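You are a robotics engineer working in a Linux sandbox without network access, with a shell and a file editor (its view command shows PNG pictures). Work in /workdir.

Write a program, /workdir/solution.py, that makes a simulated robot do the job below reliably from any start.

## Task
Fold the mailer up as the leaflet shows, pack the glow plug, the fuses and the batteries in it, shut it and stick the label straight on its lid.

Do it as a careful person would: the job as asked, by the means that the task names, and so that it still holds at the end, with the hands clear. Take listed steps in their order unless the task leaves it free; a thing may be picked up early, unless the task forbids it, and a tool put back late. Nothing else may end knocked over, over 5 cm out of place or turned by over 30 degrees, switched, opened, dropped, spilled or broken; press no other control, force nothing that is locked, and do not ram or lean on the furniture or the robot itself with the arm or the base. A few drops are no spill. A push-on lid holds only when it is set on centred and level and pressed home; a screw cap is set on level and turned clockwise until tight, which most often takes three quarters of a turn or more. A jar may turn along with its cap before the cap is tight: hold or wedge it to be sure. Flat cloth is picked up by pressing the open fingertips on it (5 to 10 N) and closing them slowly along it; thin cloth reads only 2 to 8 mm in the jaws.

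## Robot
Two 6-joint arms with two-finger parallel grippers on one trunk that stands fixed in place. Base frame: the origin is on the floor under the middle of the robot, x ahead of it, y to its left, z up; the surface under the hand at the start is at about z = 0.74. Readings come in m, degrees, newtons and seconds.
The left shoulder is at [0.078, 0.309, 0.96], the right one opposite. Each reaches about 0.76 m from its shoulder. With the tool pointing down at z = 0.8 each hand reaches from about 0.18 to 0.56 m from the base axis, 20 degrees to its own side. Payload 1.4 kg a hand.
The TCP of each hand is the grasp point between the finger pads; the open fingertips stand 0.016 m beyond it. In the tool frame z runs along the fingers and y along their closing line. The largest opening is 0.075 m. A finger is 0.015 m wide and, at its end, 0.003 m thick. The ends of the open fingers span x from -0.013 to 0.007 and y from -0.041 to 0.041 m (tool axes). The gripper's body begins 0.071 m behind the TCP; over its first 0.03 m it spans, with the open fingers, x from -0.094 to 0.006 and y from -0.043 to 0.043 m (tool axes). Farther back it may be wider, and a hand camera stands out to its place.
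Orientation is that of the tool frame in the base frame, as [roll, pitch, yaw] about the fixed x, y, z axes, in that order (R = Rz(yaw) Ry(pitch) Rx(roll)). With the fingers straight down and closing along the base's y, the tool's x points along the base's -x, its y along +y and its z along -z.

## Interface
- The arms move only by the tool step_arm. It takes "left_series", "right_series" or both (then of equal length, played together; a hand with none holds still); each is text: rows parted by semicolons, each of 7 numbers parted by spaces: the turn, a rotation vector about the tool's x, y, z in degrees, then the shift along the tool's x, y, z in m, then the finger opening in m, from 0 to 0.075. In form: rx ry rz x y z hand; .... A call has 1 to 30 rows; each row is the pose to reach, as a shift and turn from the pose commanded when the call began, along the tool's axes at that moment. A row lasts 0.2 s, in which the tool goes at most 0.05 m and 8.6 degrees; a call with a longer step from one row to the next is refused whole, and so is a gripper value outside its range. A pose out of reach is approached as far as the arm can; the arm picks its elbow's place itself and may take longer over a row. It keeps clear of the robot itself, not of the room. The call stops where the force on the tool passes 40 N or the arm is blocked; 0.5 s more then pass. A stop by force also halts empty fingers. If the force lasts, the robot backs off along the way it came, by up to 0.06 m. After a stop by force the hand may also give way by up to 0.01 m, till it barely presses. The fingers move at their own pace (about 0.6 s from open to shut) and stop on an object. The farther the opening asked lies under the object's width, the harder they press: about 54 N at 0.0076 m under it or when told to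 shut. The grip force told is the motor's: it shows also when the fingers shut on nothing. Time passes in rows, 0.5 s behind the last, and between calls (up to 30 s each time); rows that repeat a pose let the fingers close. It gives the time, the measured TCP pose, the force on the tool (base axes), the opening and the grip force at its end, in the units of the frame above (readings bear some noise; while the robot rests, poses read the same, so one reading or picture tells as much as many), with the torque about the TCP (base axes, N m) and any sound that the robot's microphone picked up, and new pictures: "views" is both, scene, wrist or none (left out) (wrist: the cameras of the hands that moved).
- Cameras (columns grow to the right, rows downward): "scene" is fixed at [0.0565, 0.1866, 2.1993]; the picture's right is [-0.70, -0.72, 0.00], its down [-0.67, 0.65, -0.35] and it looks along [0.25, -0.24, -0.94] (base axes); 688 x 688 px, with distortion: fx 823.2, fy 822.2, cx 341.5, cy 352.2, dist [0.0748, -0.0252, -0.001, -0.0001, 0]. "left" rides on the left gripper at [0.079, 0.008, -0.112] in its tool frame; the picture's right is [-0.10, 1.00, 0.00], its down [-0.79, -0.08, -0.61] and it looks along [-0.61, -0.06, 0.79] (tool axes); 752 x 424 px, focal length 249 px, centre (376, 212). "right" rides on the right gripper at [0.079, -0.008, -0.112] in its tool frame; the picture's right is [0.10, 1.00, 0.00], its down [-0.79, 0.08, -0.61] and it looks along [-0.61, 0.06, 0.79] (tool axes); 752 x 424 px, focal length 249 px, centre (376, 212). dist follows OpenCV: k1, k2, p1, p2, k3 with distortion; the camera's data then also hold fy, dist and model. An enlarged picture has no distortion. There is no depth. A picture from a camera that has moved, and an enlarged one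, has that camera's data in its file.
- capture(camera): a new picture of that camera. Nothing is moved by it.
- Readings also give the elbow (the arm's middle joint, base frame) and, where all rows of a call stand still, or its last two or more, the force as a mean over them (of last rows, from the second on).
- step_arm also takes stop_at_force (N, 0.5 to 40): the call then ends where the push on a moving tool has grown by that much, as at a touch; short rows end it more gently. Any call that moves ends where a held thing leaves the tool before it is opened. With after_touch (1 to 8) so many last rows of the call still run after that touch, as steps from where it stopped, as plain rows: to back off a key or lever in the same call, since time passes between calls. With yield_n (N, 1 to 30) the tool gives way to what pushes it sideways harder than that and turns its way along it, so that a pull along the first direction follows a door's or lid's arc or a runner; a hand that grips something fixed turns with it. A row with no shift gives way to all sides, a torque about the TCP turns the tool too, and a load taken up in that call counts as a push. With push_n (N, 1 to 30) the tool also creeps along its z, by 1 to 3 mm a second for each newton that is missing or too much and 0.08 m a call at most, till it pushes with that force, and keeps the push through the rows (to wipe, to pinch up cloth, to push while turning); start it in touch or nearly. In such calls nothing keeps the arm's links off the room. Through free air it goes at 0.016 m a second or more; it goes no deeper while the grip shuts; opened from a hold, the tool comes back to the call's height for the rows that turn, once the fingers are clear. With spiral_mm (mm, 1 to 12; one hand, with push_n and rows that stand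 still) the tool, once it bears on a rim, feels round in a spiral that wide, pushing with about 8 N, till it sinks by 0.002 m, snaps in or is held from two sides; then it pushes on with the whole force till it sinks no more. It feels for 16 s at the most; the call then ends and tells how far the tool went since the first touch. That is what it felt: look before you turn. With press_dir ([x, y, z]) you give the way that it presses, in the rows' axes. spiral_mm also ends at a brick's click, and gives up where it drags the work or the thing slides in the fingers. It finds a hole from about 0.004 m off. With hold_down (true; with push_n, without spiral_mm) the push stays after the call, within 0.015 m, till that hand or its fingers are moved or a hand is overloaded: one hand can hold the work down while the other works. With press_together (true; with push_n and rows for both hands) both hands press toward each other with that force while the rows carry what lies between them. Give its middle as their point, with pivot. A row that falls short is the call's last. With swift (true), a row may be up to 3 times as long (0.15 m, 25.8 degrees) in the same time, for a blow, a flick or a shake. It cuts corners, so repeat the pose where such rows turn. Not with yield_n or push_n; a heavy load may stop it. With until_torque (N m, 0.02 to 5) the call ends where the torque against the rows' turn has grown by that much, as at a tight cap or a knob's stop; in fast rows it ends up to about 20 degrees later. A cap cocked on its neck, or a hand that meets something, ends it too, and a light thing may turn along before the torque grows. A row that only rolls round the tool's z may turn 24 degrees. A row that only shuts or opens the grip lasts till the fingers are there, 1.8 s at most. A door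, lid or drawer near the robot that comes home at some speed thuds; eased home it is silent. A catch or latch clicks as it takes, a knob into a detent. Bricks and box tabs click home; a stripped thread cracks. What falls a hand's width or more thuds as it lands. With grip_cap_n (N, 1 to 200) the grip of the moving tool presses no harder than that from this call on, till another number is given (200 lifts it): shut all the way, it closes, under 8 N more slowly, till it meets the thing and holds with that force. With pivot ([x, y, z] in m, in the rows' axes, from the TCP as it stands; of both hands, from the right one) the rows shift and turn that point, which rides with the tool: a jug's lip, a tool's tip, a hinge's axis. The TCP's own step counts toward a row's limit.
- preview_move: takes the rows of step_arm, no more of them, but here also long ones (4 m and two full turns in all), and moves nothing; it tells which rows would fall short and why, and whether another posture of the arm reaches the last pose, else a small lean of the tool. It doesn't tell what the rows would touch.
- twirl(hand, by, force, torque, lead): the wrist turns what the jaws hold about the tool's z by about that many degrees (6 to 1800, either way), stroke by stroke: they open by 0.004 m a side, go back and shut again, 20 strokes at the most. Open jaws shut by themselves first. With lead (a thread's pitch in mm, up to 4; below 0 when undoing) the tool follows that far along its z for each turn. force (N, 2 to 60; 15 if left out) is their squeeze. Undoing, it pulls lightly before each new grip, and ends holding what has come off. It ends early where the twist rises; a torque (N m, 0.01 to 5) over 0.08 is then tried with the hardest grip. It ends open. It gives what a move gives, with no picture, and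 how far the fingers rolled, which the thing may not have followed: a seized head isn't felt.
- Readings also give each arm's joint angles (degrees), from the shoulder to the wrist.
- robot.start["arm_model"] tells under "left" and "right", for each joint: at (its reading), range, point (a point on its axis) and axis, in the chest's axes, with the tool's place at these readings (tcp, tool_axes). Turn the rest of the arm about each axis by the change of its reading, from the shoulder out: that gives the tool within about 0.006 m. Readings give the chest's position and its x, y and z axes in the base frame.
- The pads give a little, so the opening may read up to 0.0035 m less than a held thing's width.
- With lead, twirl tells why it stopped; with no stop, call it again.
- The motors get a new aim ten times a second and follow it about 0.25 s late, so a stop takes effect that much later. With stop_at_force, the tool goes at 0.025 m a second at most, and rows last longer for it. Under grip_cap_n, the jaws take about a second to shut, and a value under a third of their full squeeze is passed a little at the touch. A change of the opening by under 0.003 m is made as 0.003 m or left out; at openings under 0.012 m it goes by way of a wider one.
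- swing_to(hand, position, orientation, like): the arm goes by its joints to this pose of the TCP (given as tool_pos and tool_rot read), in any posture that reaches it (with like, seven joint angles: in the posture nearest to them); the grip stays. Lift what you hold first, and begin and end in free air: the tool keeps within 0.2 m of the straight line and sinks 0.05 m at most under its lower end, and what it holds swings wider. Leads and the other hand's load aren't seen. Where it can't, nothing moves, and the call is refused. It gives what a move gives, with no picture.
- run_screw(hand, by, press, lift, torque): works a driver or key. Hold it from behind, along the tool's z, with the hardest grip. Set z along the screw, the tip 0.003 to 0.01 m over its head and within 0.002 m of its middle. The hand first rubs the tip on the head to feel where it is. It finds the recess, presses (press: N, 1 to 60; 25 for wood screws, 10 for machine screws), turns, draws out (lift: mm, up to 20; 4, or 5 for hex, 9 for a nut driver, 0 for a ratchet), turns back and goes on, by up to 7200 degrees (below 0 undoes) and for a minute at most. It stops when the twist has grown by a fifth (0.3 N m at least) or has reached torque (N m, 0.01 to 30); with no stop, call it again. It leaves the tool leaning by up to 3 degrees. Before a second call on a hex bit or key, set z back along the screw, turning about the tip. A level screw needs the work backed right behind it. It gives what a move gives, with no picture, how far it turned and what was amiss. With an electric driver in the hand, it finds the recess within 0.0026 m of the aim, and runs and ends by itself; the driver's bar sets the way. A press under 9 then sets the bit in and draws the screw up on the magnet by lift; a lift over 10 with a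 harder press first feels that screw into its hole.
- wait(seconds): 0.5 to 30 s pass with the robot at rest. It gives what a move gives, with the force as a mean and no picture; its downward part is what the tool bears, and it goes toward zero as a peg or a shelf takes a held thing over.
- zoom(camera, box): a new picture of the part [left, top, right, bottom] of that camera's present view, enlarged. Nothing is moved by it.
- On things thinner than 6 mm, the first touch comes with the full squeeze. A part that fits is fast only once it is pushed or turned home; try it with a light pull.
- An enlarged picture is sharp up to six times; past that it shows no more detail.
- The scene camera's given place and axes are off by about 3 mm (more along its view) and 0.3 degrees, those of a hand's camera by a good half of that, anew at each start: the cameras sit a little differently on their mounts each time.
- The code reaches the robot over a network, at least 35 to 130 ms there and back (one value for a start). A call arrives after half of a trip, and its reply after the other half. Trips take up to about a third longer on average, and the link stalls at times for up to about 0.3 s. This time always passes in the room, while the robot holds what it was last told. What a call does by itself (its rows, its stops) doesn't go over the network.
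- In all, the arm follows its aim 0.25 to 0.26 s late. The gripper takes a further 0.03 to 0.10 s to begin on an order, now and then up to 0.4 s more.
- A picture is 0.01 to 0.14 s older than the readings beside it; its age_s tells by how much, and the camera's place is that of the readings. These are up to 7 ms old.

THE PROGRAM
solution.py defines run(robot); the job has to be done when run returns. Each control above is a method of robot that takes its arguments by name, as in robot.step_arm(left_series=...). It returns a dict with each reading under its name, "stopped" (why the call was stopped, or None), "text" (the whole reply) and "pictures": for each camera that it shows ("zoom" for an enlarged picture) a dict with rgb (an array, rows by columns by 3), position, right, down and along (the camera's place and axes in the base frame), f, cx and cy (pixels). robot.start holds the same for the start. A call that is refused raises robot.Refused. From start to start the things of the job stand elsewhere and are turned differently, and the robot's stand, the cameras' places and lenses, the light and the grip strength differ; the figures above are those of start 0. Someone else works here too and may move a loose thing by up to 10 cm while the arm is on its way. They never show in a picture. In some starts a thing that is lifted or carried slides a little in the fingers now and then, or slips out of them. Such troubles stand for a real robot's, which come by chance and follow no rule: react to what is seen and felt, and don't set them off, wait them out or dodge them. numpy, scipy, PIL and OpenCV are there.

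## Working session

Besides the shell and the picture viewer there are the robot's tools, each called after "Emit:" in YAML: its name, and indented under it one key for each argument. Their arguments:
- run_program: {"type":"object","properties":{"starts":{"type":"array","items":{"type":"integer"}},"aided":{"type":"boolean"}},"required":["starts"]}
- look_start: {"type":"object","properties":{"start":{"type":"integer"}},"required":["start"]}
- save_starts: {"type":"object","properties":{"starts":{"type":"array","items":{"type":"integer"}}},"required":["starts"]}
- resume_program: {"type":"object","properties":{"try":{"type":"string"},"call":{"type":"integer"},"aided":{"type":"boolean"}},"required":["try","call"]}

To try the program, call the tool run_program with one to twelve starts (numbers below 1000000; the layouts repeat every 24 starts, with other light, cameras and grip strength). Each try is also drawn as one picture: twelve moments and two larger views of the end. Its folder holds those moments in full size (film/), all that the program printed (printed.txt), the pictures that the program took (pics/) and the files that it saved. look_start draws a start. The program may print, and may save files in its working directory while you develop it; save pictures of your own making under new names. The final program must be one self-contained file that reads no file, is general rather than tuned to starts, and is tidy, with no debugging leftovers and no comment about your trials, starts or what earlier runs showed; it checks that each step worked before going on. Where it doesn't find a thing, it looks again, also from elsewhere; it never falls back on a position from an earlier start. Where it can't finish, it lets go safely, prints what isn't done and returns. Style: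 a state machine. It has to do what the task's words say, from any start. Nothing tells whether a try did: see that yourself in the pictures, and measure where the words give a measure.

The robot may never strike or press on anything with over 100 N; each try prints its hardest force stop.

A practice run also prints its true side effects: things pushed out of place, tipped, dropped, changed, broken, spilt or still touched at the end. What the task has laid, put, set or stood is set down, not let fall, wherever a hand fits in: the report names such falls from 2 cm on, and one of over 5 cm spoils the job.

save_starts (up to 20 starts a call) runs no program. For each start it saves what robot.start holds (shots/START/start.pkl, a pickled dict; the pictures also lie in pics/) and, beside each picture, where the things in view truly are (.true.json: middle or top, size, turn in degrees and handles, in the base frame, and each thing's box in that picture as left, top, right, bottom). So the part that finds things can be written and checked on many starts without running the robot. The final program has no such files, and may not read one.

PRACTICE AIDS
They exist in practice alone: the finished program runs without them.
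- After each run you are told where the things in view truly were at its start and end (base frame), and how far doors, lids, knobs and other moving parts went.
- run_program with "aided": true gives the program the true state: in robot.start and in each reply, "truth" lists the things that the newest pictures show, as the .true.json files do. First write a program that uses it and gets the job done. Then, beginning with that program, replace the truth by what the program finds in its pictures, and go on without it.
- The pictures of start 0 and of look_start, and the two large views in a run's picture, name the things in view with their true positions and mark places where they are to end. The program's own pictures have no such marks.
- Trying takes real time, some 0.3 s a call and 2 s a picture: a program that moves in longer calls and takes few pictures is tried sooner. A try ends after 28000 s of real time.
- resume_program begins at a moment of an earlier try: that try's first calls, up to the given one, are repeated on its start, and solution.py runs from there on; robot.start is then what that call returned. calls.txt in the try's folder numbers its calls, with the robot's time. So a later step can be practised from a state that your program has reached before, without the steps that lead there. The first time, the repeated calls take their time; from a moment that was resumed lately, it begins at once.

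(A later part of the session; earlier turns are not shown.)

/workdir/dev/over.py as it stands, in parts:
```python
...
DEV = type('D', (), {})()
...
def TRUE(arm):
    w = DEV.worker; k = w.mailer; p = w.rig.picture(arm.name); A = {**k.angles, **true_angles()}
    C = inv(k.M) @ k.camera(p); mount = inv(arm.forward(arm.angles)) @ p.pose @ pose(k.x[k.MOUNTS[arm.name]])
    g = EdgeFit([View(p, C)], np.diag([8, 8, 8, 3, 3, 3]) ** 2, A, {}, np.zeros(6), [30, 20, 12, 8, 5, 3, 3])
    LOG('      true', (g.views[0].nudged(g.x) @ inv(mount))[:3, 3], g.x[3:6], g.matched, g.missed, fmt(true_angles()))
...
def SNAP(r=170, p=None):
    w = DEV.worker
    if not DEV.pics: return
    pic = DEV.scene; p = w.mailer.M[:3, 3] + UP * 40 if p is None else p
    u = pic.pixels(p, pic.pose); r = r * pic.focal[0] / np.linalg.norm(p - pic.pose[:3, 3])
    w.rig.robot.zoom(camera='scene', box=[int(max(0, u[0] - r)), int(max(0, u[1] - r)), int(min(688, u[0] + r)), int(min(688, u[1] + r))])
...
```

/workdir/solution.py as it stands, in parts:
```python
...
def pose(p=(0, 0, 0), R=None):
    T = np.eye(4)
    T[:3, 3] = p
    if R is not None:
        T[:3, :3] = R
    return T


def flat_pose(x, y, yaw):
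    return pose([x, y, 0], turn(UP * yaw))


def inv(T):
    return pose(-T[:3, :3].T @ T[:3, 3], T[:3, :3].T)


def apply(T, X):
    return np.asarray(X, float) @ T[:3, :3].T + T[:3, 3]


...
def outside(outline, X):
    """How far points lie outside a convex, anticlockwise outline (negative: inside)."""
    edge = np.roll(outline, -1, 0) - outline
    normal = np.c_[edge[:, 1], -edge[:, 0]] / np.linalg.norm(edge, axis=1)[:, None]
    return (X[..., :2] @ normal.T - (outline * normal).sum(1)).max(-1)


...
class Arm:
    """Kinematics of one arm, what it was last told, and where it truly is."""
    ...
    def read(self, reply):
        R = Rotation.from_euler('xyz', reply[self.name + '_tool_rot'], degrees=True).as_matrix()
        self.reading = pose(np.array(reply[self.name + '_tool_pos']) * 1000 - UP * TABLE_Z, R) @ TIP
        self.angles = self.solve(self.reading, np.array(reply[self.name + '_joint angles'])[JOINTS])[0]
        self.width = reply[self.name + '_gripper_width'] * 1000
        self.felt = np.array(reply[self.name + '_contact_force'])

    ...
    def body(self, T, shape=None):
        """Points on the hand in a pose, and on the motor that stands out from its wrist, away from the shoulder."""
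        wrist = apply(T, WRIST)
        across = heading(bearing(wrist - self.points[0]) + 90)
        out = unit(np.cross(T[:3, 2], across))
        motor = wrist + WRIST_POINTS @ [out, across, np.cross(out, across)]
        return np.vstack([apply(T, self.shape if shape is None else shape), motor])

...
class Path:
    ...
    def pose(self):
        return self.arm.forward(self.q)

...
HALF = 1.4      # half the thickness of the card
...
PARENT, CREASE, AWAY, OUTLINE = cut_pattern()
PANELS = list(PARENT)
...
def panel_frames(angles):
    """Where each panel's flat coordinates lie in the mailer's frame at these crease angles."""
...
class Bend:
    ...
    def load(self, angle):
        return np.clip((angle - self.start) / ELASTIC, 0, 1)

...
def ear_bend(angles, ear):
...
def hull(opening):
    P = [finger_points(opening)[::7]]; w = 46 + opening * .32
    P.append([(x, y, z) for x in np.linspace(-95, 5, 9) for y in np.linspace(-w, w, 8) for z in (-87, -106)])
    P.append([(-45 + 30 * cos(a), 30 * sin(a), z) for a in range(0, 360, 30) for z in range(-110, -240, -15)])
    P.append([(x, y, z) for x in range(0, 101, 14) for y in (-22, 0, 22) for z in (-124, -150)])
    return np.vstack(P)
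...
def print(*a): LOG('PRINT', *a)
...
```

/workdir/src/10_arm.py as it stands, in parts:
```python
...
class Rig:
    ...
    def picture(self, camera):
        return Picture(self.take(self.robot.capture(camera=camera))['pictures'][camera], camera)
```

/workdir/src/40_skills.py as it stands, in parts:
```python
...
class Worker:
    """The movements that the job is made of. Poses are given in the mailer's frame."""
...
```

```bash
cd /workdir; cat src/10_arm.py; sed -n 1,200p src/00_geom.py | grep -n "^def \|^[A-Z_]* =" ; cat dev/over.py | head -120; cat dev/x9.py
```

```text
# ---------------------------------------------------------------- arms

JOINTS = [0, 1, 3, 4, 5, 6]
TIP = pose([1, 0, 16])                                            # the fingertips, seen from the TCP
SERVO_GIVE = np.degrees(1 / np.array([80, 80, 80, 13, 13, 10.0]))   # degrees per N m
GEAR_GIVE = np.array([0.08, 0.065, 0.065, 0.2, 0.2, 0.2])         # the part that the readings miss
FRICTION = np.array([0.45, 1.1, 0.85, 0.65, 0.65, 0.65])          # how far a joint trails its command
SAG = np.array([0, -0.14, -0.03, 0, 0, 0])
NO_FORCE = np.zeros(3)
OPEN = 75


def finger_points(opening=0.0):
    """Points on the two fingers, in the hand's frame."""
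    points = []
    for z in np.arange(0, -72, -1.5):
        back = np.interp(z, [-71, -51, 0], [-96, -56, -6])
        thick = np.interp(z, [-76, -26, -16, 0], [25, 8, 6, 3])
        points += [(x, s * (opening / 2 + t), z) for x in np.linspace(back, 6, 5) for t in (0, thick) for s in (1, -1)]
    return np.array(points)


SHUT_FINGERS = finger_points()
HAND_POINTS = np.vstack([
    SHUT_FINGERS[::7],
    [(x, y, z) for x in np.linspace(-95, 5, 8) for y in np.linspace(-46, 46, 7) for z in (-87, -106)],      # body
    [(30 * cos(a) - 45, 30 * sin(a), -z) for a in range(0, 360, 45) for z in range(120, 241, 20)],         # motor
    [(x, y, z) for x in range(0, 101, 20) for y in (-22, 0, 22) for z in (-124, -150)]])                   # camera
UPPER_POINTS = HAND_POINTS[HAND_POINTS[:, 2] < -30]
WRIST = np.array([-45, 0, -185])
WRIST_POINTS = np.array([(x, 32 * cos(a), 32 * sin(a)) for a in range(0, 360, 30) for x in (40, 56, 72, 88)])


def standing(R, x, y, z=0.0, opening=0.0):
    """The pose in which the lowest point of the fingers is at height z."""
    return pose([x, y, z - (finger_points(opening)[:20] @ R[2]).min()], R)


class Arm:
    """Kinematics of one arm, what it was last told, and where it truly is."""

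    def __init__(self, name, start):
        model = start['arm_model'][name]
        chest = np.array(start['chest position']) * 1000 - UP * TABLE_Z
        self.name = name
        self.side = 1 if name == 'left' else -1
        self.zero = np.array(model['at'])[JOINTS]
        self.low, self.high = np.array(model['range'])[JOINTS].T
        self.low[2] = max(self.low[2], 22)      # the robot never quite stretches its elbow
        self.points = np.array(model['point'])[JOINTS] * 1000 + chest
        self.axes = np.array([unit(a) for a in np.array(model['axis'])[JOINTS]])
        self.end = pose(np.array(model['tcp']) * 1000 + chest, rigid(model['tool_axes'])) @ TIP
        self.offset = np.zeros(6)       # true joint angles less their readings
        self.trim = np.zeros(6)         # added to the command to take out what is left of the friction
        self.sense = np.zeros(6)        # the way each joint last moved
        self.force = NO_FORCE
        self.shape = HAND_POINTS        # with those of what it carries
        self.read(start)
        self.opening = min(self.width, OPEN)
        self.resign()

    def read(self, reply):
        R = Rotation.from_euler('xyz', reply[self.name + '_tool_rot'], degrees=True).as_matrix()
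        self.reading = pose(np.array(reply[self.name + '_tool_pos']) * 1000 - UP * TABLE_Z, R) @ TIP
        self.angles = self.solve(self.reading, np.array(reply[self.name + '_joint angles'])[JOINTS])[0]
        self.width = reply[self.name + '_gripper_width'] * 1000
        self.felt = np.array(reply[self.name + '_contact_force'])

    def resign(self):
        """After a stop the robot holds the pose that it reads."""
        self.command, self.force, self.trim = self.reading, NO_FORCE, np.zeros(6)
        self.slack = 0.0        # by how much the command is in doubt, after a stop or rows that fell short
        self.aim = self.angles + self.offset

    def forward(self, q, jacobian=False):
        T, points, axes = np.eye(4), [], []
        for point, axis, angle in zip(self.points, self.axes, q - self.zero):
            points.append(apply(T, point))
            axes.append(T[:3, :3] @ axis)
            R = turn(axis * angle)
            T = T @ pose(point - R @ point, R)
        T = T @ self.end
        if not jacobian:
            return T
        return T, np.vstack([np.radians(np.cross(axes, T[:3, 3] - points).T), np.transpose(axes)])

    def solve(self, T, q):
        """Joint angles for a pose, from a guess, and by how much they miss it."""
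        weight = np.array([1, 1, 1, 3, 3, 3.0])
        for _ in range(40):
            F, J = self.forward(q, True)
            error = np.r_[T[:3, 3] - F[:3, 3], turn_of(T[:3, :3] @ F[:3, :3].T)] * weight
            if np.abs(error).max() < 0.02:
                break
            J = J * weight[:, None]
            step = J.T @ np.linalg.solve(J @ J.T + 0.03 * np.eye(6), error)
            last, q = q, np.clip(q + step * min(1, 25 / np.abs(step).max()), self.low, self.high)
            if np.abs(q - last).max() < 1e-3:
                break
        return q, np.linalg.norm(error)

    def posture(self, T):
        """Joint angles for a pose anywhere, or None if it is out of reach."""
        swing = bearing(T[:3, 3] - self.points[0])
        roll = wrap(swing + 180 - bearing(T[:3, 0]))
        q, miss = self.solve(T, np.array([-self.side * swing, 45, 75, 50, 90, -self.side * np.clip(roll, -110, 110)]))
        return q if miss < 1 and (q > self.low + 2).all() and (q < self.high - 2).all() else None

    def body(self, T, shape=None):
        """Points on the hand in a pose, and on the motor that stands out from its wrist, away from the shoulder."""
        wrist = apply(T, WRIST)
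        across = heading(bearing(wrist - self.points[0]) + 90)
        out = unit(np.cross(T[:3, 2], across))
        motor = wrist + WRIST_POINTS @ [out, across, np.cross(out, across)]
        return np.vstack([apply(T, self.shape if shape is None else shape), motor])

    def torques(self, q, force):
        return np.degrees(self.forward(q, True)[1][:3].T @ force) / 1000

    def true_pose(self, offset=None):
        offset = self.offset if offset is None else offset
        return self.forward(self.angles + offset - GEAR_GIVE * self.torques(self.angles, self.force))

    def order(self, q, force):
        """The pose to command so that the joints come to q while the fingertips push with this force."""
        self.sense = np.clip(self.sense + (q - self.aim) / 0.05, -1, 1)
        self.trim = self.trim * np.exp(-np.abs(q - self.aim).max() / 20)
        self.aim, self.force = q, force
        lead = FRICTION * self.sense + SAG + self.trim + (SERVO_GIVE + GEAR_GIVE) * self.torques(q, force)
        return self.forward(np.clip(q - self.offset + lead, self.low, self.high))


class Path:
    """Rows of one hand: joint angles, the force to push with and the opening."""

    def __init__(self, arm):
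        self.arm, self.rows = arm, []
        self.q, self.force, self.opening = arm.aim, arm.force, arm.opening

    @property
    def pose(self):
        return self.arm.forward(self.q)

    def add(self, q, force):
        self.q, self.force = q, force
        self.rows.append((q, force, self.opening))

    def to(self, T, force=NO_FORCE, step=30, rows=1):
        """In a straight line."""
        A, before = self.pose, self.force
        distance, angle = gap(A, T)
        n = int(max(rows, np.ceil(distance / step), np.ceil(angle / 7)))
        for t in np.arange(1, n + 1) / n:
            q, miss = self.arm.solve(blend(A, T, t), self.q)
            if miss > 12:
                raise Trouble('the %s hand cannot reach its place' % self.arm.name)
            self.add(q, before + (force - before) * t)
        return self

    def by(self, v, **options):
        return self.to(shifted(self.pose, v), **options)

    def swing(self, T):
        """By the joints, through free air."""
        start, goal = self.q, self.arm.posture(T)
        if goal is None:
            raise Trouble('the %s hand cannot reach its place' % self.arm.name)
        distance, angle = gap(self.pose, T)
        n = int(max(1, np.ceil(distance / 38), np.ceil(angle / 7), np.ceil(np.abs(goal - start).max() / 9)))
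        for t in np.arange(1, n + 1) / n:
            self.add(start + (goal - start) * t, NO_FORCE)
        return self

    def grip(self, opening):
        self.opening = min(opening, OPEN)
        return self

    def dwell(self, rows=1):
        for _ in range(rows):
            self.add(self.q, self.force)
        return self


class Rig:
    """The robot: plays paths and takes pictures."""

    def __init__(self, robot):
        self.robot = robot
        self.arms = {name: Arm(name, robot.start) for name in HANDS}
        self.clicks = 0

    def take(self, reply):
        for arm in self.arms.values():
            if arm.name + '_tool_pos' in reply:
                arm.read(reply)
        self.clicks += str(reply.get('heard')).count('click')
        return reply

    def play(self, *paths, loaded=False, **options):
        """Plays the paths together. Raises Trouble if the robot stops on the way or, when loaded, loses its load."""
        n = max(len(p.rows) for p in paths)
        arms = [p.dwell(n - len(p.rows)).arm for p in paths]
        rows = [[(p.arm.order(*p.rows[i][:2]), p.rows[i][2]) for p in paths] for i in range(n)]
        while rows:
            rows = self.short_steps(arms, rows)
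            series = {arm.name + '_series': '; '.join(self.row_text(arm, *row[k]) for row in rows[:30])
                      for k, arm in enumerate(arms)}
            reply = self.take(self.robot.step_arm(**series, **options))
            stopped, played = reply['stopped'], min(len(rows), 30, *[self.reached(arm, reply) for arm in arms])
            for arm, (T, opening) in zip(arms, rows[played - 1]):
                arm.command, arm.opening = T, opening
            if stopped and 'left the tool' in stopped and not loaded:
                played = min(int(re.search(r'\d+', stopped).group()), len(rows) - 1)
                for arm in arms:
                    arm.command, arm.slack = arm.reading, arm.slack + 1
            elif stopped:
                for arm in arms:
                    arm.resign()
                    arm.slack = 1.0
                raise Trouble(stopped)
            rows = rows[played:]
            if rows and played < 30 and max(arm.slack for arm in arms) > 25:
                raise Trouble('a hand cannot follow its way')

    def reached(self, arm, reply):
        """The row at which a call has ended if an arm fell short there. Notes by how much it did."""
        for key, note in reply.items():
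            if 'out of reach' in key and not any(name in key for name in HANDS if name != arm.name):
                short = re.search(r'short by ([\d.]+) m', note)
                arm.slack += 1 + 1000 * float(short.group(1)) if short else 10
                return int(re.search(r'\d+', note).group())
        return 30

    @staticmethod
    def short_steps(arms, rows):
        """The same rows, with more between those that lie too far apart."""
        steps, last = [], [arm.command for arm in arms]
        for row in rows:
            parts = max(int(max(d / 44, a / 8)) + 1 for d, a in map(gap, last, [T for T, _ in row]))
            for t in np.arange(1, parts + 1) / parts:
                steps.append([(blend(A, B, t), opening) for A, (B, opening) in zip(last, row)])
            last = [T for T, _ in row]
        return steps

    @staticmethod
    def row_text(arm, T, opening):
        D = TIP @ inv(arm.command) @ T @ inv(TIP)
        return ' '.join('%.5f' % v for v in np.r_[turn_of(D[:3, :3]), D[:3, 3] / 1000, opening / 1000])

    def swing_to(self, arm, q):
        """Moves an arm to joint angles by the robot's own means, after which its command is known."""
        tool = arm.forward(q) @ inv(TIP)
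        self.take(self.robot.swing_to(
            hand=arm.name, position=((tool[:3, 3] + UP * TABLE_Z) / 1000).tolist(),
            orientation=Rotation.from_matrix(tool[:3, :3]).as_euler('xyz', degrees=True).tolist(), like=np.insert(q, 2, 0).tolist()))
        arm.resign()
        arm.command = tool @ TIP

    def settle(self, arm, T, within=1.5, tries=3):
        """Brings a free hand that is near a pose onto it."""
        for _ in range(tries):
            if gap(arm.true_pose(), T)[0] <= within:
                break
            goal = arm.solve(T, arm.aim)[0]
            lag = arm.aim - (arm.angles + arm.offset)
            arm.trim = np.clip(arm.trim + 0.8 * lag, -1.5, 1.5)
            path = Path(arm)
            path.add(goal, NO_FORCE)
            self.play(path)

    def wait(self, seconds):
        self.take(self.robot.wait(seconds=seconds))

    def picture(self, camera):
        return Picture(self.take(self.robot.capture(camera=camera))['pictures'][camera], camera)

17:TABLE_Z = 740.0
18:UP = np.array([0.0, 0.0, 1.0])
19:HANDS = ('left', 'right')
28:def sin(a):
32:def cos(a):
36:def wrap(a, period=360):
40:def unit(v):
44:def heading(a):
48:def bearing(v):
52:def turn(v):
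57:def turn_of(R):
61:def pose(p=(0, 0, 0), R=None):
69:def flat_pose(x, y, yaw):
73:def inv(T):
77:def apply(T, X):
81:def shifted(T, v):
85:def blend(A, B, t):
89:def gap(A, B):
94:def rigid(axes):
99:def attitude(camera, *leans):
107:def rectangle(x0, x1, y0, y1):
111:def outside(outline, X):
118:def slope(f, x, h=0.05):


# ======== DEV OVERLAY
import os, io, time, pickle, base64, zlib, traceback
np.set_printoptions(precision=1, suppress=True, linewidth=200)
DEV = type('D', (), {})()
DEV.log = None; DEV.n = 0; DEV.t = 0; DEV.truth = {}; DEV.live = {}; DEV.k = 0; DEV.worker = None; DEV.trace = 0; DEV.pics = True; DEV.more = 0; DEV.keys = set(); DEV.keyed = 0
def LOG(*a):
    if DEV.log is None: DEV.log = open('log.txt', 'w')
    __import__('builtins').print('%5.1f' % DEV.t, *[('%.1f' % x if isinstance(x, (float, np.floating)) else x) for x in a], file=DEV.log, flush=True)
def start_number():
    import re
    return int(re.findall(r'start(\d+)', os.getcwd())[-1])
def variant(): return start_number() // 24
def short(n): return ''.join(w[0].upper() if w in ('left', 'right') else w[:2] for w in n.split()).replace('frea', 'F').replace('baea', 'B')
TN = {'front': 'front wall', 'back': 'back wall', 'lid': 'lid', 'flap': 'tuck flap'}
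for _s in ('left ', 'right '):
    TN.update({_s + 'front ear': _s + 'front ear', _s + 'back ear': _s + 'back ear', _s + 'outer': _s + 'outer wall', _s + 'top': _s + 'wall top', _s + 'inner': _s + 'inner wall', _s + 'wing': _s + 'lid wing'})
def true_angles(): return {n: DEV.live['mailer ' + TN[n]]['now'] for n in PANELS[1:] if 'mailer ' + TN[n] in DEV.live}
def fmt(a, lim=1.9): return ' '.join('%s=%.0f' % (short(n), v) for n, v in a.items() if abs(v) > lim)
def true_place():
    m = DEV.live.get('mailer')
    return '' if m is None else '@%.0f,%.0f,%.0f t%.0f' % (m['centre'][0] * 1000, m['centre'][1] * 1000, m['yaw'], m['tilt'])
class Proxy:
    def __init__(s, r): s.r = r; s.start = r.start; s.Refused = r.Refused; s.note(r.start)
    def note(s, x):
        DEV.t = x.get('t', DEV.t)
        if x.get('truth') is not None:
            DEV.live = {t['name']: t for t in x['truth']}; DEV.truth.update(DEV.live)
    def __getattr__(s, n):
        def f(**k):
            t0 = DEV.t; x = getattr(s.r, n)(**k); DEV.n += 1; s.note(x)
            if x.get('stopped'): LOG('STOPPED', x['stopped'])
            new = set(x) - DEV.keys; DEV.keys |= new
            DEV.keyed = 1
            for line in x.get('text', '').split('\n') if n in ('step_arm', 'swing_to') else ():
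                if line.strip() and not line.startswith(('t:', 'left_', 'right_', 'chest', 'stopped')) and 'joints allow' not in line and 'stops so far' not in line  and (getattr(DEV, 'alltext', 0) or not re.match(r'(played|ran|all) ', line)): LOG('TEXT', line.replace('out of reach, approached as far as the arm can', 'OOR')[:200], *(['rows', max(len(str(v).split(';')) for v in k.values()), 'in', DEV.t - t0] if 'reach' in line else []))
            if new and DEV.n > 1 and getattr(DEV, 'alltext', 0): LOG('KEYS', {k: x[k] for k in new if k not in ('text', 'pictures', 'truth') and not k.startswith(('left_', 'right_'))})
            return x
        return f
def hull(opening):
    P = [finger_points(opening)[::7]]; w = 46 + opening * .32
    P.append([(x, y, z) for x in np.linspace(-95, 5, 9) for y in np.linspace(-w, w, 8) for z in (-87, -106)])
    P.append([(-45 + 30 * cos(a), 30 * sin(a), z) for a in range(0, 360, 30) for z in range(-110, -240, -15)])
    P.append([(x, y, z) for x in range(0, 101, 14) for y in (-22, 0, 22) for z in (-124, -150)])
    return np.vstack(P)
def card_gap(X, angles):
    best = (999, '')
    for n, F in panel_frames(angles).items():
        Y = apply(inv(F), X); d = np.hypot(np.maximum(outside(OUTLINE[n], Y), 0), Y[:, 2]).min() - HALF
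        best = min(best, (d, n))
    return best
def REP(tag, *arms):
    w = DEV.worker; o = []
    for a in arms:
        o += [a.name[0], w.where(a)[:3, 3], 'aim', (inv(w.mailer.M) @ a.forward(a.aim))[:3, 3], 'F', w.mailer.M[:3, :3].T @ a.felt] + (['w', a.width] if a.width > 1 else [])
    LOG(tag, *o, '|', fmt(true_angles()), true_place())
def TRUE(arm):
    w = DEV.worker; k = w.mailer; p = w.rig.picture(arm.name); A = {**k.angles, **true_angles()}
    C = inv(k.M) @ k.camera(p); mount = inv(arm.forward(arm.angles)) @ p.pose @ pose(k.x[k.MOUNTS[arm.name]])
    g = EdgeFit([View(p, C)], np.diag([8, 8, 8, 3, 3, 3]) ** 2, A, {}, np.zeros(6), [30, 20, 12, 8, 5, 3, 3])
    LOG('      true', (g.views[0].nudged(g.x) @ inv(mount))[:3, 3], g.x[3:6], g.matched, g.missed, fmt(true_angles()))
def TC(*names):
    m = DEV.live.get('mailer') or DEV.truth['mailer']; M = flat_pose(m['centre'][0] * 1000, m['centre'][1] * 1000, m['yaw'])
    for n in names:
        t = DEV.live.get(n); c = None if t is None else np.array(t['centre']) * 1000 - UP * 740
        LOG('  truly', n, *([] if t is None else [c, 'in mailer', apply(inv(M), c), wrap(t['yaw'] - m['yaw']), 'tilt', t['tilt']]))
def SNAP(r=170, p=None):
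    w = DEV.worker
    if not DEV.pics: return
    pic = DEV.scene; p = w.mailer.M[:3, 3] + UP * 40 if p is None else p
    u = pic.pixels(p, pic.pose); r = r * pic.focal[0] / np.linalg.norm(p - pic.pose[:3, 3])
    w.rig.robot.zoom(camera='scene', box=[int(max(0, u[0] - r)), int(max(0, u[1] - r)), int(min(688, u[0] + r)), int(min(688, u[1] + r))])
_observe = Tracker.observe
def observe(self, *pictures):
    if not getattr(DEV, 'dry', 0):
        os.makedirs('obs', exist_ok=True); b = io.BytesIO()
        Pk(b).dump((self, [({k: getattr(p, k) for k in ('camera', 'focal', 'centre', 'distortion', 'pose')}, cv2.imencode('.png', p.rgb)[1]) for p in pictures], DEV.live))
        open('obs/%03d.pkl' % (DEV.k + 1), 'wb').write(b.getvalue())
    before = self.x[24:27].copy(); A = dict(self.angles); t0 = time.time(); ok = _observe(self, *pictures); f = self.last_fit; DEV.k += 1
    for p in pictures:
        if p.camera == 'scene': DEV.scene = Picture.__new__(Picture); DEV.scene.__dict__ = {k: getattr(p, k) for k in ('pose', 'focal', 'centre', 'distortion')}
    T = true_angles(); d = self.x[24:27] - before
    LOG('  see%d' % DEV.k, ''.join(p.camera[0] for p in pictures), 'ok' if ok else 'FAIL', '%d/%d' % (f.matched, f.missed), 'd%.0f,%.0f,%.0f' % tuple(d), *([f.x[:f.n], time.time() - t0] if DEV.more else []),
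        *['%s=%.0f(%s)' % (short(n), f.angles[n], '%.0f' % T[n] if n in T else '') for n in A if abs(f.angles[n] - A[n]) > 2 or abs(f.angles[n] - T.get(n, f.angles[n])) > 3])
    os.makedirs('fit', exist_ok=True); cv2.imwrite('fit/%03d.jpg' % DEV.k, drawfit(pictures, f))
    return ok
def drawfit(pictures, f):
    I = [p.rgb[..., ::-1].copy() for p in pictures]
    for u, g, s, h, n in zip(*f.marks): cv2.circle(I[n], tuple(np.round(u).astype(int).tolist()), 1, ((0, 255, 0) if s else (255, 200, 0)) if g else ((128, 128, 128) if h else (0, 0, 255) if s else (255, 0, 255)), -1)
    return np.hstack([cv2.resize(i, (i.shape[1] * I[0].shape[0] // i.shape[0], I[0].shape[0])) for i in I])
Tracker.observe = observe
_play = Rig.play
def play(self, *paths, **options):
    from scipy.spatial import cKDTree
    w = DEV.worker; n = max(len(p.rows) for p in paths); worst = [(999, 0), (999, 0, ''), (999, 0)]
    for p in paths: p.dwell(n - len(p.rows))
    for i in range(n):
        H = {a.name: apply(a.forward(a.aim), hull(a.opening)) for a in self.arms.values()}
        for p in paths:
            H[p.arm.name] = X = p.arm.body(p.arm.forward(p.rows[i][0]), hull(p.rows[i][2]))
            body = X[np.r_[hull(p.rows[i][2])[:, 2] < -45, [True] * len(WRIST_POINTS)]]; d, name = card_gap(apply(inv(w.mailer.M), body), w.mailer.angles)
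            worst[1] = min(worst[1], (d, i, p.arm.name[0] + ':' + name), (body[:, 2].min(), i, 'table'))
            worst[2] = min(worst[2], (shelf_distance(X), i))
        H = {a.name: a.body(a.command, hull(a.opening)) for a in self.arms.values()}
        for p in paths:
            q, f = p.rows[i][:2]; H[p.arm.name] = p.arm.body(p.arm.forward(q - p.arm.offset + (SERVO_GIVE + GEAR_GIVE) * p.arm.torques(q, f)), hull(p.rows[i][2]))
        worst[0] = min(worst[0], (cKDTree(H['left']).query(H['right'])[0].min(), i))
    if worst[0][0] < 24: LOG('   !hands %.0f row %d/%d' % (*worst[0], n))
    if worst[1][0] < 1 and __import__('sys')._getframe(1).f_code.co_name not in ('haul', 'squeeze', 'draw_down'): LOG('   !card %.0f row %d %s' % worst[1], n)
    if worst[2][0] < 10: LOG('   !shelf %.0f row %d' % worst[2])
    if not DEV.trace: return _play(self, *paths, **options)
    first, step = DEV.trace; DEV.trace = 0; first = first % n
    cuts = sorted({0, n, *range(first, n, step)})
    for a, b in zip(cuts, cuts[1:]):
        part = []
        for p in paths:
            q = Path(p.arm); q.rows = p.rows[a:b]; part.append(q)
        _play(self, *part, **options); REP('    r%d' % b, *[p.arm for p in paths])
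        if getattr(DEV, 'cam', 0): TRUE(self.arms[DEV.cam])
_step=Job.step
def step(self,state):
    n=DEV.n;t=time.time();A=dict(self.angles);new=_step(self,state)
    if DEV.n>n or getattr(DEV,'dry',0) and state!='take_stock' and time.time()-t>1:
        DEV.states=getattr(DEV,'states',0)+1;M=self.mailer.M;T=true_angles()
        LOG('--',state,*(['>',new] if new!='take_stock' else []),'|',*['%s=%.0f%s'%(short(k),v,'(%.0f)'%T[k] if k in T else '') for k,v in self.angles.items() if abs(v-A[k])>3 or abs(v-T.get(k,v))>6],'@%.0f,%.0f,%.0f'%(M[0,3],M[1,3],bearing(M[:3,0])),*([true_place()] if T else []),'c%d'%(DEV.n+DEV.snap))
        if not getattr(DEV,'dry',0):
            if DEV.snap: SNAP(230)
            SAVE('%s%d'%(new,DEV.n))
    return 'done' if new in DEV.stop else new
Job.step=step;DEV.stop=();DEV.snap=True
def experiment(robot):
    w,name=begin(robot,Job)
    if name: Job.survey=lambda self:name.rstrip('0123456789')
    w.run()
```

```bash
cd /workdir; cat dev/v.sh; dev/v.sh 075 24 355 412; echo; dev/v.sh 075 32 690 760; ls -d */ | head -20
```

```text
#!/bin/bash
# v.sh RUN START from to [grep-v pattern]
f=/workdir/runs/$(printf %03d $((10#$1)))_start$2/log.txt
awk -v a=$3 -v b=$4 '$1>=a && $1<=b' $f | grep -v "spot \|PRINT Not\| site \|${5:-xxxx}" | sed -E 's/array\(//g; s/\]\)/]/g; s/ +/ /g; s/\[ /[/g; s/ \]/]/g; s/([0-9])\.[0-9]?([] ,])/\1\2/g' | cut -c1-${W:-200}
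355 see29 lr ok 606/38 d-0,1,-0 ba=59(58) li=-2(-0) RB=78(80)
355 -- fold_ears | ba=59(58) RB=78(80) @420,61,-90 @437,52,-92 t0 c245
359 see30 lr ok 795/117 d-1,0,-0
365 hold l [-31 -9 4] aim [-35 -2 6] F [-1 -1 19] | fr=76 ba=58 RB=80 @437,52,-92 t0
368 touch right front ear [1 1 -0] F [0 -3 1]
370 stroke 61/60 off 1 push 1 out 0 r [116 -35 34] aim [118 -35 34] F [2 -4 0] | fr=88 ba=58 RF=52 RB=80 @437,52,-92 t0
371 stroke 97/100 off 4 push 1 out 0 r [90 -28 37] aim [89 -24 36] F [4 -2 1] | fr=84 ba=58 RF=100 RB=80 @437,52,-92 t0
372 stroke 123/125 off 4 push 1 out 0 r [78 -30 37] aim [76 -26 35] F [1 1 3] | fr=82 ba=58 RF=138 RB=80 @437,52,-92 t0
374 stroke 158/150 off 6 push 1 out 1 r [56 -35 38] aim [63 -33 34] F [1 2 2] | fr=71 ba=58 RF=156 RB=80 @437,52,-92 t0
377 dwell r [54 -35 38] aim [63 -33 34] F [1 1 1] | fr=71 ba=58 RF=157 RB=80 @437,52,-92 t0
382 see31 lr ok 819/42 d-0,0,-0 fr=73(70) RF=89(90)
382 -- fold_ears | fr=73(70) RF=89(90) @419,62,-90 @437,52,-92 t0 c261
387 see32 lr ok 746/81 d4,-2,-0
392 hold r [37 -6 7] aim [35 -2 6] F [1 -3 18] | fr=70 ba=58 RF=90 RB=80 @437,52,-92 t0
394 touch left back ear [-0 -2 -4] F [-1 6 -2]
396 stroke 69/60 off 5 push 1 out 0 l [-111 38 36] aim [-113 46 35] F [-1 3 0] | fr=70 ba=88 RF=90 RB=80 LB=8 @437,52,-92 t0
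398 stroke 73/100 off 3 push 0 out -0 l [-105 44 36] aim [-89 38 39] F [-5 5 -1] | fr=70 ba=92 RF=90 RB=80 LB=12 Lwi=13 @443,48,-96 t0
399 stroke 134/125 off 4 push 2 out -0 l [-68 48 38] aim [-72 42 37] F [-2 -1 0] | fr=70 ba=78 RF=90 RB=80 LB=20 Lwi=82 @452,41,-101 t0
400 stroke 153/150 off 6 push 1 out 0 l [-60 56 36] aim [-61 51 32] F [-3 -2 1] | fr=70 ba=70 RF=90 RB=80 LB=20 Lwi=99 @452,41,-101 t0
404 dwell l [-61 56 36] aim [-61 51 32] F [-3 -2 1] | fr=70 ba=69 RF=90 RB=80 LB=20 Lwi=99 @452,41,-101 t0
408 see33 lr ok 586/159 d14,-8,-9 fr=71(70) ba=68(69) fl=38() LB=18() Lwi=0(55)
408 -- fold_ears | ba=68(69) fl=38 LB=18 Lwi=0(55) @437,52,-99 @452,41,-101 t0 c280
408 move [437 52] -99 -> [420 60] -90.0

691 see57 lr ok 288/68 d-2,1,0 fl=35() Rto=88(94) Rin=92(86) Lto=88(80) Lin=92(99)
701 set l [0 -3 12] aim [-0 1 12] F [0 -1 5] w 21 | fr=91 ba=90 RF=90 RB=90 Rou=90 Rto=94 Rin=86 LF=90 Lou=90 Lin=99 @427,5,-89 t0
704 -- set_carton_in > check_packing | fl=35(19) Rin=92(86) Lto=88(80) Lin=92(99) @421,2,-89 @425,5,-89 t0 c468
705 see58 lr ok 311/50 d-1,2,-0 fl=23(19) Rto=88(94) Rin=92(86) Lto=88(80) Lin=92(99)
705 inside [np.True_, np.False_, np.False_] ([6, 2, 3], np.float64(0.2509035955339723))
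715 pushed l [14 -3 17] aim [6 -15 8] F [-0 -0 6] | fr=90 ba=90 RF=90 RB=90 Rou=90 Rto=94 Rin=86 Lto=80 Lin=99 @422,5,-89 t0
717 -- check_packing > check_packing | fl=23 Rin=92(86) Lto=88(80) Lin=92(99) @421,3,-90 @417,7,-89 t0 c481
718 see59 lr ok 325/42 d-5,2,0 fl=40() Rto=88(94) Rin=92(86) Lto=88(80) Lin=92(99)
718 inside [np.False_, np.False_, np.False_] ([4, -27, 1], np.float64(-3.789010459913481))
718 -- check_packing | fl=40 Rin=92(86) Lto=88(80) Lin=92(99) @416,5,-89 @417,7,-89 t0 c486
741 TROUBLE pack the glow plug cannot be found
741 -- pack > recover | fl=40(19) Rin=92(86) @416,5,-89 @417,7,-89 t0 c506
749 see60 lr ok 342/89 d0,-2,-0 Rto=88(94) Rin=92(86) Lto=88(80) Lin=92(99)
749 -- recover > check_packing | Rin=92(86) Lto=88(80) Lin=92(99) @416,4,-89 @417,7,-89 t0 c517
759 see61 lr ok 315/43 d-1,0,-0 fl=20() Rto=88(94) Rin=92(86) Lto=88(80) Lin=92(99)
759 inside [np.False_, np.False_, np.False_] ([4, -28, 1], np.float64(-4.038948433783939))
759 -- check_packing | fl=20 Rin=92(86) Lto=88(80) Lin=92(99) @415,4,-89 @417,7,-89 t0 c522
dev/
old/
pics/
runs/
shots/
src/
start0/
```

```bash
cd /workdir; ls runs/075_start24/ runs/075_start24/film | head -40; cat runs/075_start24/calls.txt | sed -n 260,275p | cut -c1-150; ls runs/075_start32/pics | tail -50 | tr '\n' ' '
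```

```text
runs/075_start24/:
calls.txt
film
film.png
fit
log.txt
obs
pics
printed.txt
solution.py
state_24_1086_take_stock80.pkl
state_24_1267_take_stock96.pkl
state_24_1435_take_stock108.pkl
state_24_1598_take_stock120.pkl
state_24_1822_take_stock135.pkl
state_24_2047_take_stock150.pkl
state_24_2325_take_stock165.pkl
state_24_2529_take_stock180.pkl
state_24_267_take_stock22.pkl
state_24_2798_take_stock197.pkl
state_24_3036_take_stock211.pkl
state_24_3265_take_stock226.pkl
state_24_3556_take_stock245.pkl
state_24_3822_take_stock261.pkl
state_24_4083_take_stock280.pkl
state_24_43_lay_plan8.pkl
state_24_4460_take_stock299.pkl
state_24_459_take_stock36.pkl
state_24_4769_take_stock315.pkl
state_24_5014_take_stock331.pkl
state_24_5189_take_stock343.pkl
state_24_5390_take_stock356.pkl
state_24_5869_take_stock381.pkl
state_24_6101_take_stock393.pkl
state_24_6303_take_stock407.pkl
state_24_6522_take_stock423.pkl
state_24_673_take_stock50.pkl
state_24_6771_take_stock436.pkl
state_24_6971_recover452.pkl
state_24_7244_take_stock465.pkl
260 382.3 s capture
261 384.3 s zoom
262 387.9 s step_arm
263 388.0 s capture
264 388.1 s capture
265 391.2 s step_arm
266 392.2 s step_arm
267 394.7 s step_arm
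268 396.6 s step_arm
269 398.1 s step_arm
270 399.3 s step_arm
271 400.6 s step_arm
272 404.1 s wait
273 406.4 s step_arm
274 408.3 s step_arm
275 408.4 s capture
775_scene.json 775_scene.png 776_left.json 776_left.png 778_scene.json 778_scene.png 779_left.json 779_left.png 781_scene.json 781_scene.png 782_left.json 782_left.png 784_scene.json 784_scene.png 785_left.json 785_left.png 787_scene.json 787_scene.png 788_left.json 788_left.png 789_zoom.json 789_zoom.png 795_left.json 795_left.png 796_right.json 796_right.png 797_scene.json 797_scene.png 798_left.json 798_left.png 800_scene.json 800_scene.png 801_left.json 801_left.png 803_scene.json 803_scene.png 804_left.json 804_left.png 806_scene.json 806_scene.png 807_left.json 807_left.png 809_scene.json 809_scene.png 810_left.json 810_left.png 812_scene.json 812_scene.png 813_left.json 813_left.png 
```

View /workdir/runs/075_start24/fit/032.jpg

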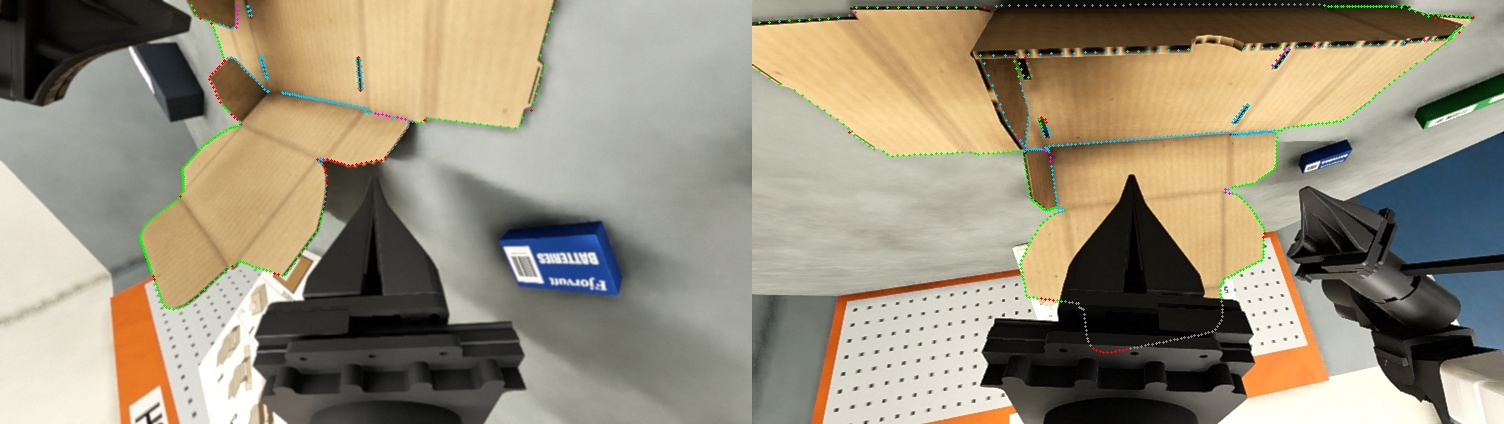

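```bash
cd /workdir; ls dev | tr '\n' ' '; sed -n 120,200p dev/over.py; cat dev/dry.py 2>/dev/null | head -70
```

```text
a.png an3.py an4.py an6.py b.png b.sh cal.pkl chk.py dry.py dryall.sh dryr.py drysum.sh e1.py e2.py e3.py e4.py e5.py e6.py e7.py e8.py ed.py k.py lg.sh lga.sh lgb.sh lib.py m0.png m1.png m2.png m3.png mk.py mont.py ob.py off.py over.py rect.py replay.py rmap.py sheet.py t1.py t10.py t11.py t12.py t13.py t14.py t15.py t16.py t17.py t18.py t19.py t2.py t20.py t21.py t22.py t23.py t24.py t25.py t26.py t27.py t28.py t29.py t3.py t30.py t31.py t32.py t4.py t5.py t6.py t7.py t8.py t9.py v.sh vis.py vt.py warn.py x1.py x10.py x11.py x12.py x13.py x14.py x15.py x16.py x17.py x18.py x2.py x3.py x4.py x5.py x6.py x7.py x8.py x9.py         if getattr(DEV, 'cam', 0): TRUE(self.arms[DEV.cam])
Rig.play = play
class Pk(pickle.Pickler):
    def persistent_id(s, o):
        if isinstance(o, type) and globals().get(o.__name__) is o and o.__name__ != 'Rotation': return ('c', o.__name__)
        if isinstance(o, Proxy): return ('robot',)
        if type(o).__name__ == 'EdgeFit': return ('none',)
class Un(pickle.Unpickler):
    def persistent_load(s, p): return globals()[p[1]] if p[0] == 'c' else DEV.robot if p[0] == 'robot' else None
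def SAVE(name):
    b = io.BytesIO(); Pk(b).dump((name, DEV.worker, DEV.n, DEV.k, DEV.scene.__dict__, DEV.truth))
    open('state_%d_%d_%s.pkl' % (start_number(), round(DEV.t * 10), name), 'wb').write(b.getvalue())
STATES = {}
def begin(robot, make):
    """returns (worker, name of the saved state or None)"""
    DEV.robot = Proxy(robot)
    if DEV.t > 0.5:
        key = min((k for k in STATES if k[0] == start_number()), key=lambda k: abs(k[1] - DEV.t * 10))
        name, DEV.worker, DEV.n, DEV.k, sc, tr = Un(io.BytesIO(zlib.decompress(base64.b64decode(STATES[key])))).load()
        DEV.scene = Picture.__new__(Picture); DEV.scene.__dict__ = sc; DEV.truth = {**tr, **DEV.truth}; LOG('resumed', key, name)
        for k, v in make(DEV.robot).__dict__.items() if 'arm_model' in robot.start else (): DEV.worker.__dict__.setdefault(k, v)
        DEV.worker.rig.__dict__.setdefault('clicks', 0); w = DEV.worker
        if not hasattr(w, 'things'): w.cartons, w.label = goods(), Label(); w.things = w.cartons + [w.label]
        for a in w.rig.arms.values(): a.__dict__.setdefault('shape', HAND_POINTS)
        return DEV.worker, name
    DEV.worker = make(DEV.robot)
    return DEV.worker, None
def print(*a): LOG('PRINT', *a)
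def run(robot):
    try: experiment(robot)
    except Exception: LOG('TRACE', [(f.name, f.lineno) for f in traceback.extract_tb(__import__('sys').exc_info()[2])], traceback.format_exc().strip().split('\n')[-1])
# runs solution.py against a kinematic stand-in (no physics; looks are skipped)
import sys,os,pickle,glob,json,numpy as np
for n in map(int,sys.argv[1:]):
    d='/tmp/dry/start%d'%n;os.makedirs(d,exist_ok=True);os.chdir(d)
    G={};exec(compile(open('/workdir/solution.py').read(),'solution.py','exec'),G);DEV=G['DEV']
    truth={t['name']:t for f in glob.glob('/workdir/shots/%d/pics/*.true.json'%(n%24)) for t in json.load(open(f))['things']}
    OPEN={'left':75,'right':75}
    class Robot:
        class Refused(Exception): pass
        def __init__(s):
            s.start=pickle.load(open('/workdir/shots/%d/start.pkl'%(n%24),'rb'));s.now={k:v for k,v in s.start.items() if k.startswith(('left_','right_','t'))and k!='text'};s.now['stopped']=None
        def step_arm(s,**k):
            for h in('left','right'):
                if h+'_series' in k: rows=len(k[h+'_series'].split(';'));OPEN[h]=float(k[h+'_series'].split()[-1])*1000
            if k.get('grip_cap_n')==8: DEV.worker.rig.clicks+=2
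            s.now['t']+=.2*rows+.6;return dict(s.now)
        def capture(s,camera): return dict(s.now,pictures=s.start['pictures'])
        def swing_to(s,**k): s.now['t']+=2;return dict(s.now)
        def zoom(s,**k): return dict(s.now)
        def wait(s,**k): return dict(s.now)
    DEV.pics=False;DEV.log=open('log.txt','w');DEV.dry=True
    def take(self,r):
        for a in self.arms.values():
            a.angles=a.aim-a.offset+G['GEAR_GIVE']*a.torques(a.aim,a.force);a.reading=a.forward(a.angles);a.width=max(OPEN[a.name],3);w=DEV.worker
            for c in w.cartons if w else []:
                if OPEN[a.name]==0 and (c.T is not None and np.linalg.norm(c.T[:3,3]-a.true_pose()[:3,3])<7 or w.load and w.load[0] is c and a is w.left): a.width=c.size[1]
        return r
    def sw(self,a,q): a.aim=q+a.offset;a.command=a.forward(q);take(self,None)
    def spot(self,th,p):
        if th.T is None: t=truth[th.name];th.T=G['pose'](np.array(t['centre'])*1000-G['UP']*740,G['turn'](G['UP']*t['yaw']))
        return True
    def inspect(self):
        self.approach(0,(self.left,G['OVERVIEW']))
        for c in self.cartons: c.packed=c.T is None
        return G['pose']([0,-30 if self.attempts['making room inside'] else -5,0])
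    G['Packer'].spot=spot;G['Packer'].inspect=inspect;G['Packer'].label_on_lid=lambda s:np.eye(4);G['Label'].sight=lambda *a:None
    G['Rig'].swing_to=sw;G['Rig'].take=take;G['Worker'].look=lambda *a,**k:None;G['REP']=lambda *a:None;G['Picture'].__init__,pi=(lambda s,d,c:pi(s,d,c) if DEV.t==0 else None),G['Picture'].__init__
    G['Tracker'].camera,tc=(lambda s,p,x=None:tc(s,p,x) if DEV.t==0 else np.eye(4)),G['Tracker'].camera
    G['run'](Robot())
```

```bash
cd /workdir; cat dev/mk.py; cat > dev/t33.py <<'E'
import pickle,numpy as np
G={};exec(compile(open('/workdir/solution.py').read(),'solution.py','exec'),G);globals().update(G)
start=pickle.load(open('/workdir/shots/0/start.pkl','rb'))
arms={1:Arm('right',start),-1:Arm('left',start)}
A0={n:0. for n in PANELS[1:]}
H=hull(0);HU=H[H[:,2]<-30]
def gaps(X,A,names):
    F=panel_frames(A);o=[]
    for n in names:
        Y=apply(inv(F[n]),X);o.append(np.hypot(np.maximum(outside(OUTLINE[n],Y),0),Y[:,2]).min()-HALF)
    return np.array(o)
M=flat_pose(420,60,-90)
for back in (55,62,70):
    A={**A0,'back':back,'front':70};b=ear_bend(A,'left back ear')
    for db in (0,12):
        print(back,db,[ (a,int(gaps(apply(inv(M),arms[-1].body(M@b.pose(a),H)),{**A,'back':back+db,'left back ear':a},['left wing','lid']).min())) for a in range(0,151,15)])
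E
python3 dev/t33.py
```

```text
# usage: mk.py exp.py [run:statename ...]   builds solution.py from src + overlay + exp, embedding saved states
import sys,glob,zlib,base64,os
s=''.join(open(f).read() for f in sorted(glob.glob('/workdir/src/*.py')))
if len(sys.argv)>1:
    s+=open('/workdir/dev/over.py').read()+open('/workdir/dev/'+sys.argv[1]).read()
    for a in sys.argv[2:]:
        r,n=a.split(':')
        for f in sorted(glob.glob('/workdir/runs/%s_*/state_%s*_%s.pkl'%(r.split('@')[0].zfill(3),''.join(r.split('@')[1:]),n))):
            _,st,t,_=os.path.basename(f).split('_',3);d=os.path.dirname(f)
            s+='STATES[(%s,%s)]=%r\n'%(st,t,base64.b64encode(zlib.compress(open(f,'rb').read())))
            print(os.path.basename(d),os.path.basename(f))
else: s=''.join(l for l in s.splitlines(True) if not l.strip().startswith(('LOG(','REP(')))
open('/workdir/solution.py','w').write(s);compile(s,'solution.py','exec')
```

```bash
cd /workdir; rm -f log.txt; sed -i 's/globals().update(G)/G.pop("print");globals().update(G)/' dev/t33.py; python3 dev/t33.py
```

```text
55 0 [(0, 21), (15, 24), (30, 27), (45, 31), (60, 39), (75, 39), (90, 41), (105, 42), (120, 40), (135, 34), (150, 29)]
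55 12 [(0, 21), (15, 24), (30, 27), (45, 26), (60, 27), (75, 32), (90, 31), (105, 31), (120, 29), (135, 25), (150, 20)]
62 0 [(0, 21), (15, 23), (30, 28), (45, 27), (60, 34), (75, 39), (90, 40), (105, 40), (120, 38), (135, 33), (150, 28)]
62 12 [(0, 21), (15, 23), (30, 26), (45, 27), (60, 24), (75, 26), (90, 30), (105, 29), (120, 26), (135, 23), (150, 17)]
70 0 [(0, 21), (15, 22), (30, 26), (45, 26), (60, 28), (75, 35), (90, 39), (105, 37), (120, 35), (135, 31), (150, 26)]
70 12 [(0, 21), (15, 22), (30, 24), (45, 24), (60, 23), (75, 19), (90, 18), (105, 18), (120, 18), (135, 17), (150, 14)]
```

```bash
cd /workdir; cat > dev/x19.py <<'E'
exec(compile(open('/workdir/dev/x9.py').read(),'x9','exec')) if False else None
E
cat dev/x9.py > dev/x19.py; cat >> dev/x19.py <<'E'
_REP=REP
def REP(tag,*arms):
    _REP(tag,*arms)
    if 'stroke' in tag or 'hold' in tag: SNAP(170);DEV.worker.rig.picture('right')
_fold=Worker.fold
def fold(self,move):
    _fold(self,move);DEV.stop=('take_stock',)
Worker.fold=fold
_stroke=Worker.stroke
def stroke(self,arm,bend,goal):
    TRUE(arm);REP('stroke0',arm);return _stroke(self,arm,bend,goal)
Worker.stroke=stroke
E
python3 dev/mk.py x19.py 075@24:take_stock261
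```

```text
075_start24 state_24_3822_take_stock261.pkl
```

Emit:
resume_program:
  try: "075_start24"
  call: 261
  aided: true

```text
start 24: the program ran to its end; ended at 421 s after 32 calls; force stops 0; side effects: none; picture: runs/076_start24/film.png
truly, at the start (base frame, m): mailer middle [0.489, -0.136, 0.741], turned -125.0 degrees; glow plug middle [0.439, 0.194, 0.749], turned -45.0 degrees; mailer inside top [0.493, -0.139, 0.743], turned -125.0 degrees; fuses middle [0.422, 0.079, 0.748], turned 117.0 degrees; batteries middle [0.548, 0.236, 0.748], turned -57.0 degrees; label middle [0.449, -0.469, 0.815], turned -60.0 degrees; mailer right front ear middle [0.355, -0.182, 0.741], turned to -0.0 degrees (shut 90.0, open 0.0); mailer right wall top middle [0.401, -0.263, 0.741], turned to 0.0 degrees (shut 90.0, open 0.0); mailer right inner wall middle [0.382, -0.289, 0.741], turned to 0.0 degrees (shut 90.0, open 0.0); mailer right outer wall middle [0.419, -0.237, 0.741], turned to -0.0 degrees (shut 90.0, open 0.0); mailer front wall middle [0.42, -0.087, 0.741], turned to 0.0 degrees (shut 90.0, open 0.0); mailer right back ear middle [0.493, -0.279, 0.741], turned to 0.0 degrees (shut 90.0, open 0.0); mailer back wall middle [0.56, -0.185, 0.741], turned to -0.0 degrees (shut 90.0, open 0.0); mailer left front ear middle [0.486, 0.006, 0.741], turned to -0.0 degrees (shut 90.0, open 0.0); label feeder middle [0.484, -0.448, 0.777], turned -60.0 degrees; mailer left outer wall middle [0.56, -0.036, 0.741], turned to -0.0 degrees (shut 90.0, open 0.0)
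truly, at the end (base frame, m): mailer middle [0.453, 0.04, 0.741], turned -102.0 degrees; glow plug middle [0.461, 0.393, 0.749], turned -44.0 degrees; mailer inside top [0.457, 0.039, 0.743], turned -102.0 degrees; fuses middle [0.365, 0.325, 0.748], turned 118.0 degrees; batteries middle [0.566, 0.302, 0.748], turned -58.0 degrees; label middle [0.449, -0.469, 0.815], turned -60.0 degrees; mailer right front ear middle [0.393, -0.04, 0.776], turned to 89.8 degrees (shut 90.0, open 0.0); mailer front wall middle [0.388, 0.053, 0.769], turned to 70.3 degrees (shut 90.0, open 0.0); mailer right back ear middle [0.476, -0.061, 0.776], turned to 80.1 degrees (shut 90.0, open 0.0); mailer left front ear middle [0.412, 0.166, 0.767], turned to -0.7 degrees (shut 90.0, open 0.0); mailer back wall middle [0.518, 0.026, 0.769], turned to 69.3 degrees (shut 90.0, open 0.0); mailer lid middle [0.548, 0.02, 0.847], turned to -0.7 degrees (shut 90.0, open 0.0); mailer left lid wing middle [0.552, 0.115, 0.854], turned to 53.9 degrees (shut 90.0, open 0.0); mailer left wall top middle [0.485, 0.191, 0.742], turned to -0.0 degrees (shut 90.0, open 0.0); mailer left inner wall middle [0.492, 0.222, 0.743], turned to -0.0 degrees (shut 90.0, open 0.0); mailer left outer wall middle [0.478, 0.16, 0.742], turned to 0.7 degrees (shut 90.0, open 0.0)
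truly, parts that move: mailer right front ear turns from 90 (shut) to 0 (open) degrees: -0 at the start, -7.4 to 156.6 on the way, 89.8 at the end; mailer right wall top turns from 90 (shut) to 0 (open) degrees: 0 at the start, 0 to 0 on the way, -0 at the end; mailer right inner wall turns from 90 (shut) to 0 (open) degrees: 0 at the start, 0 to 0 on the way, -0 at the end; mailer right outer wall turns from 90 (shut) to 0 (open) degrees: -0 at the start, -0 to 0.9 on the way, 0.9 at the end; mailer front wall turns from 90 (shut) to 0 (open) degrees: 0 at the start, 0 to 138.4 on the way, 70.3 at the end; mailer right back ear turns from 90 (shut) to 0 (open) degrees: 0 at the start, 0 to 137.5 on the way, 80.1 at the end; mailer back wall turns from 90 (shut) to 0 (open) degrees: -0 at the start, -0 to 134.1 on the way, 69.3 at the end; mailer left front ear turns from 90 (shut) to 0 (open) degrees: -0 at the start, -7.4 to -0 on the way, -0.7 at the end
```

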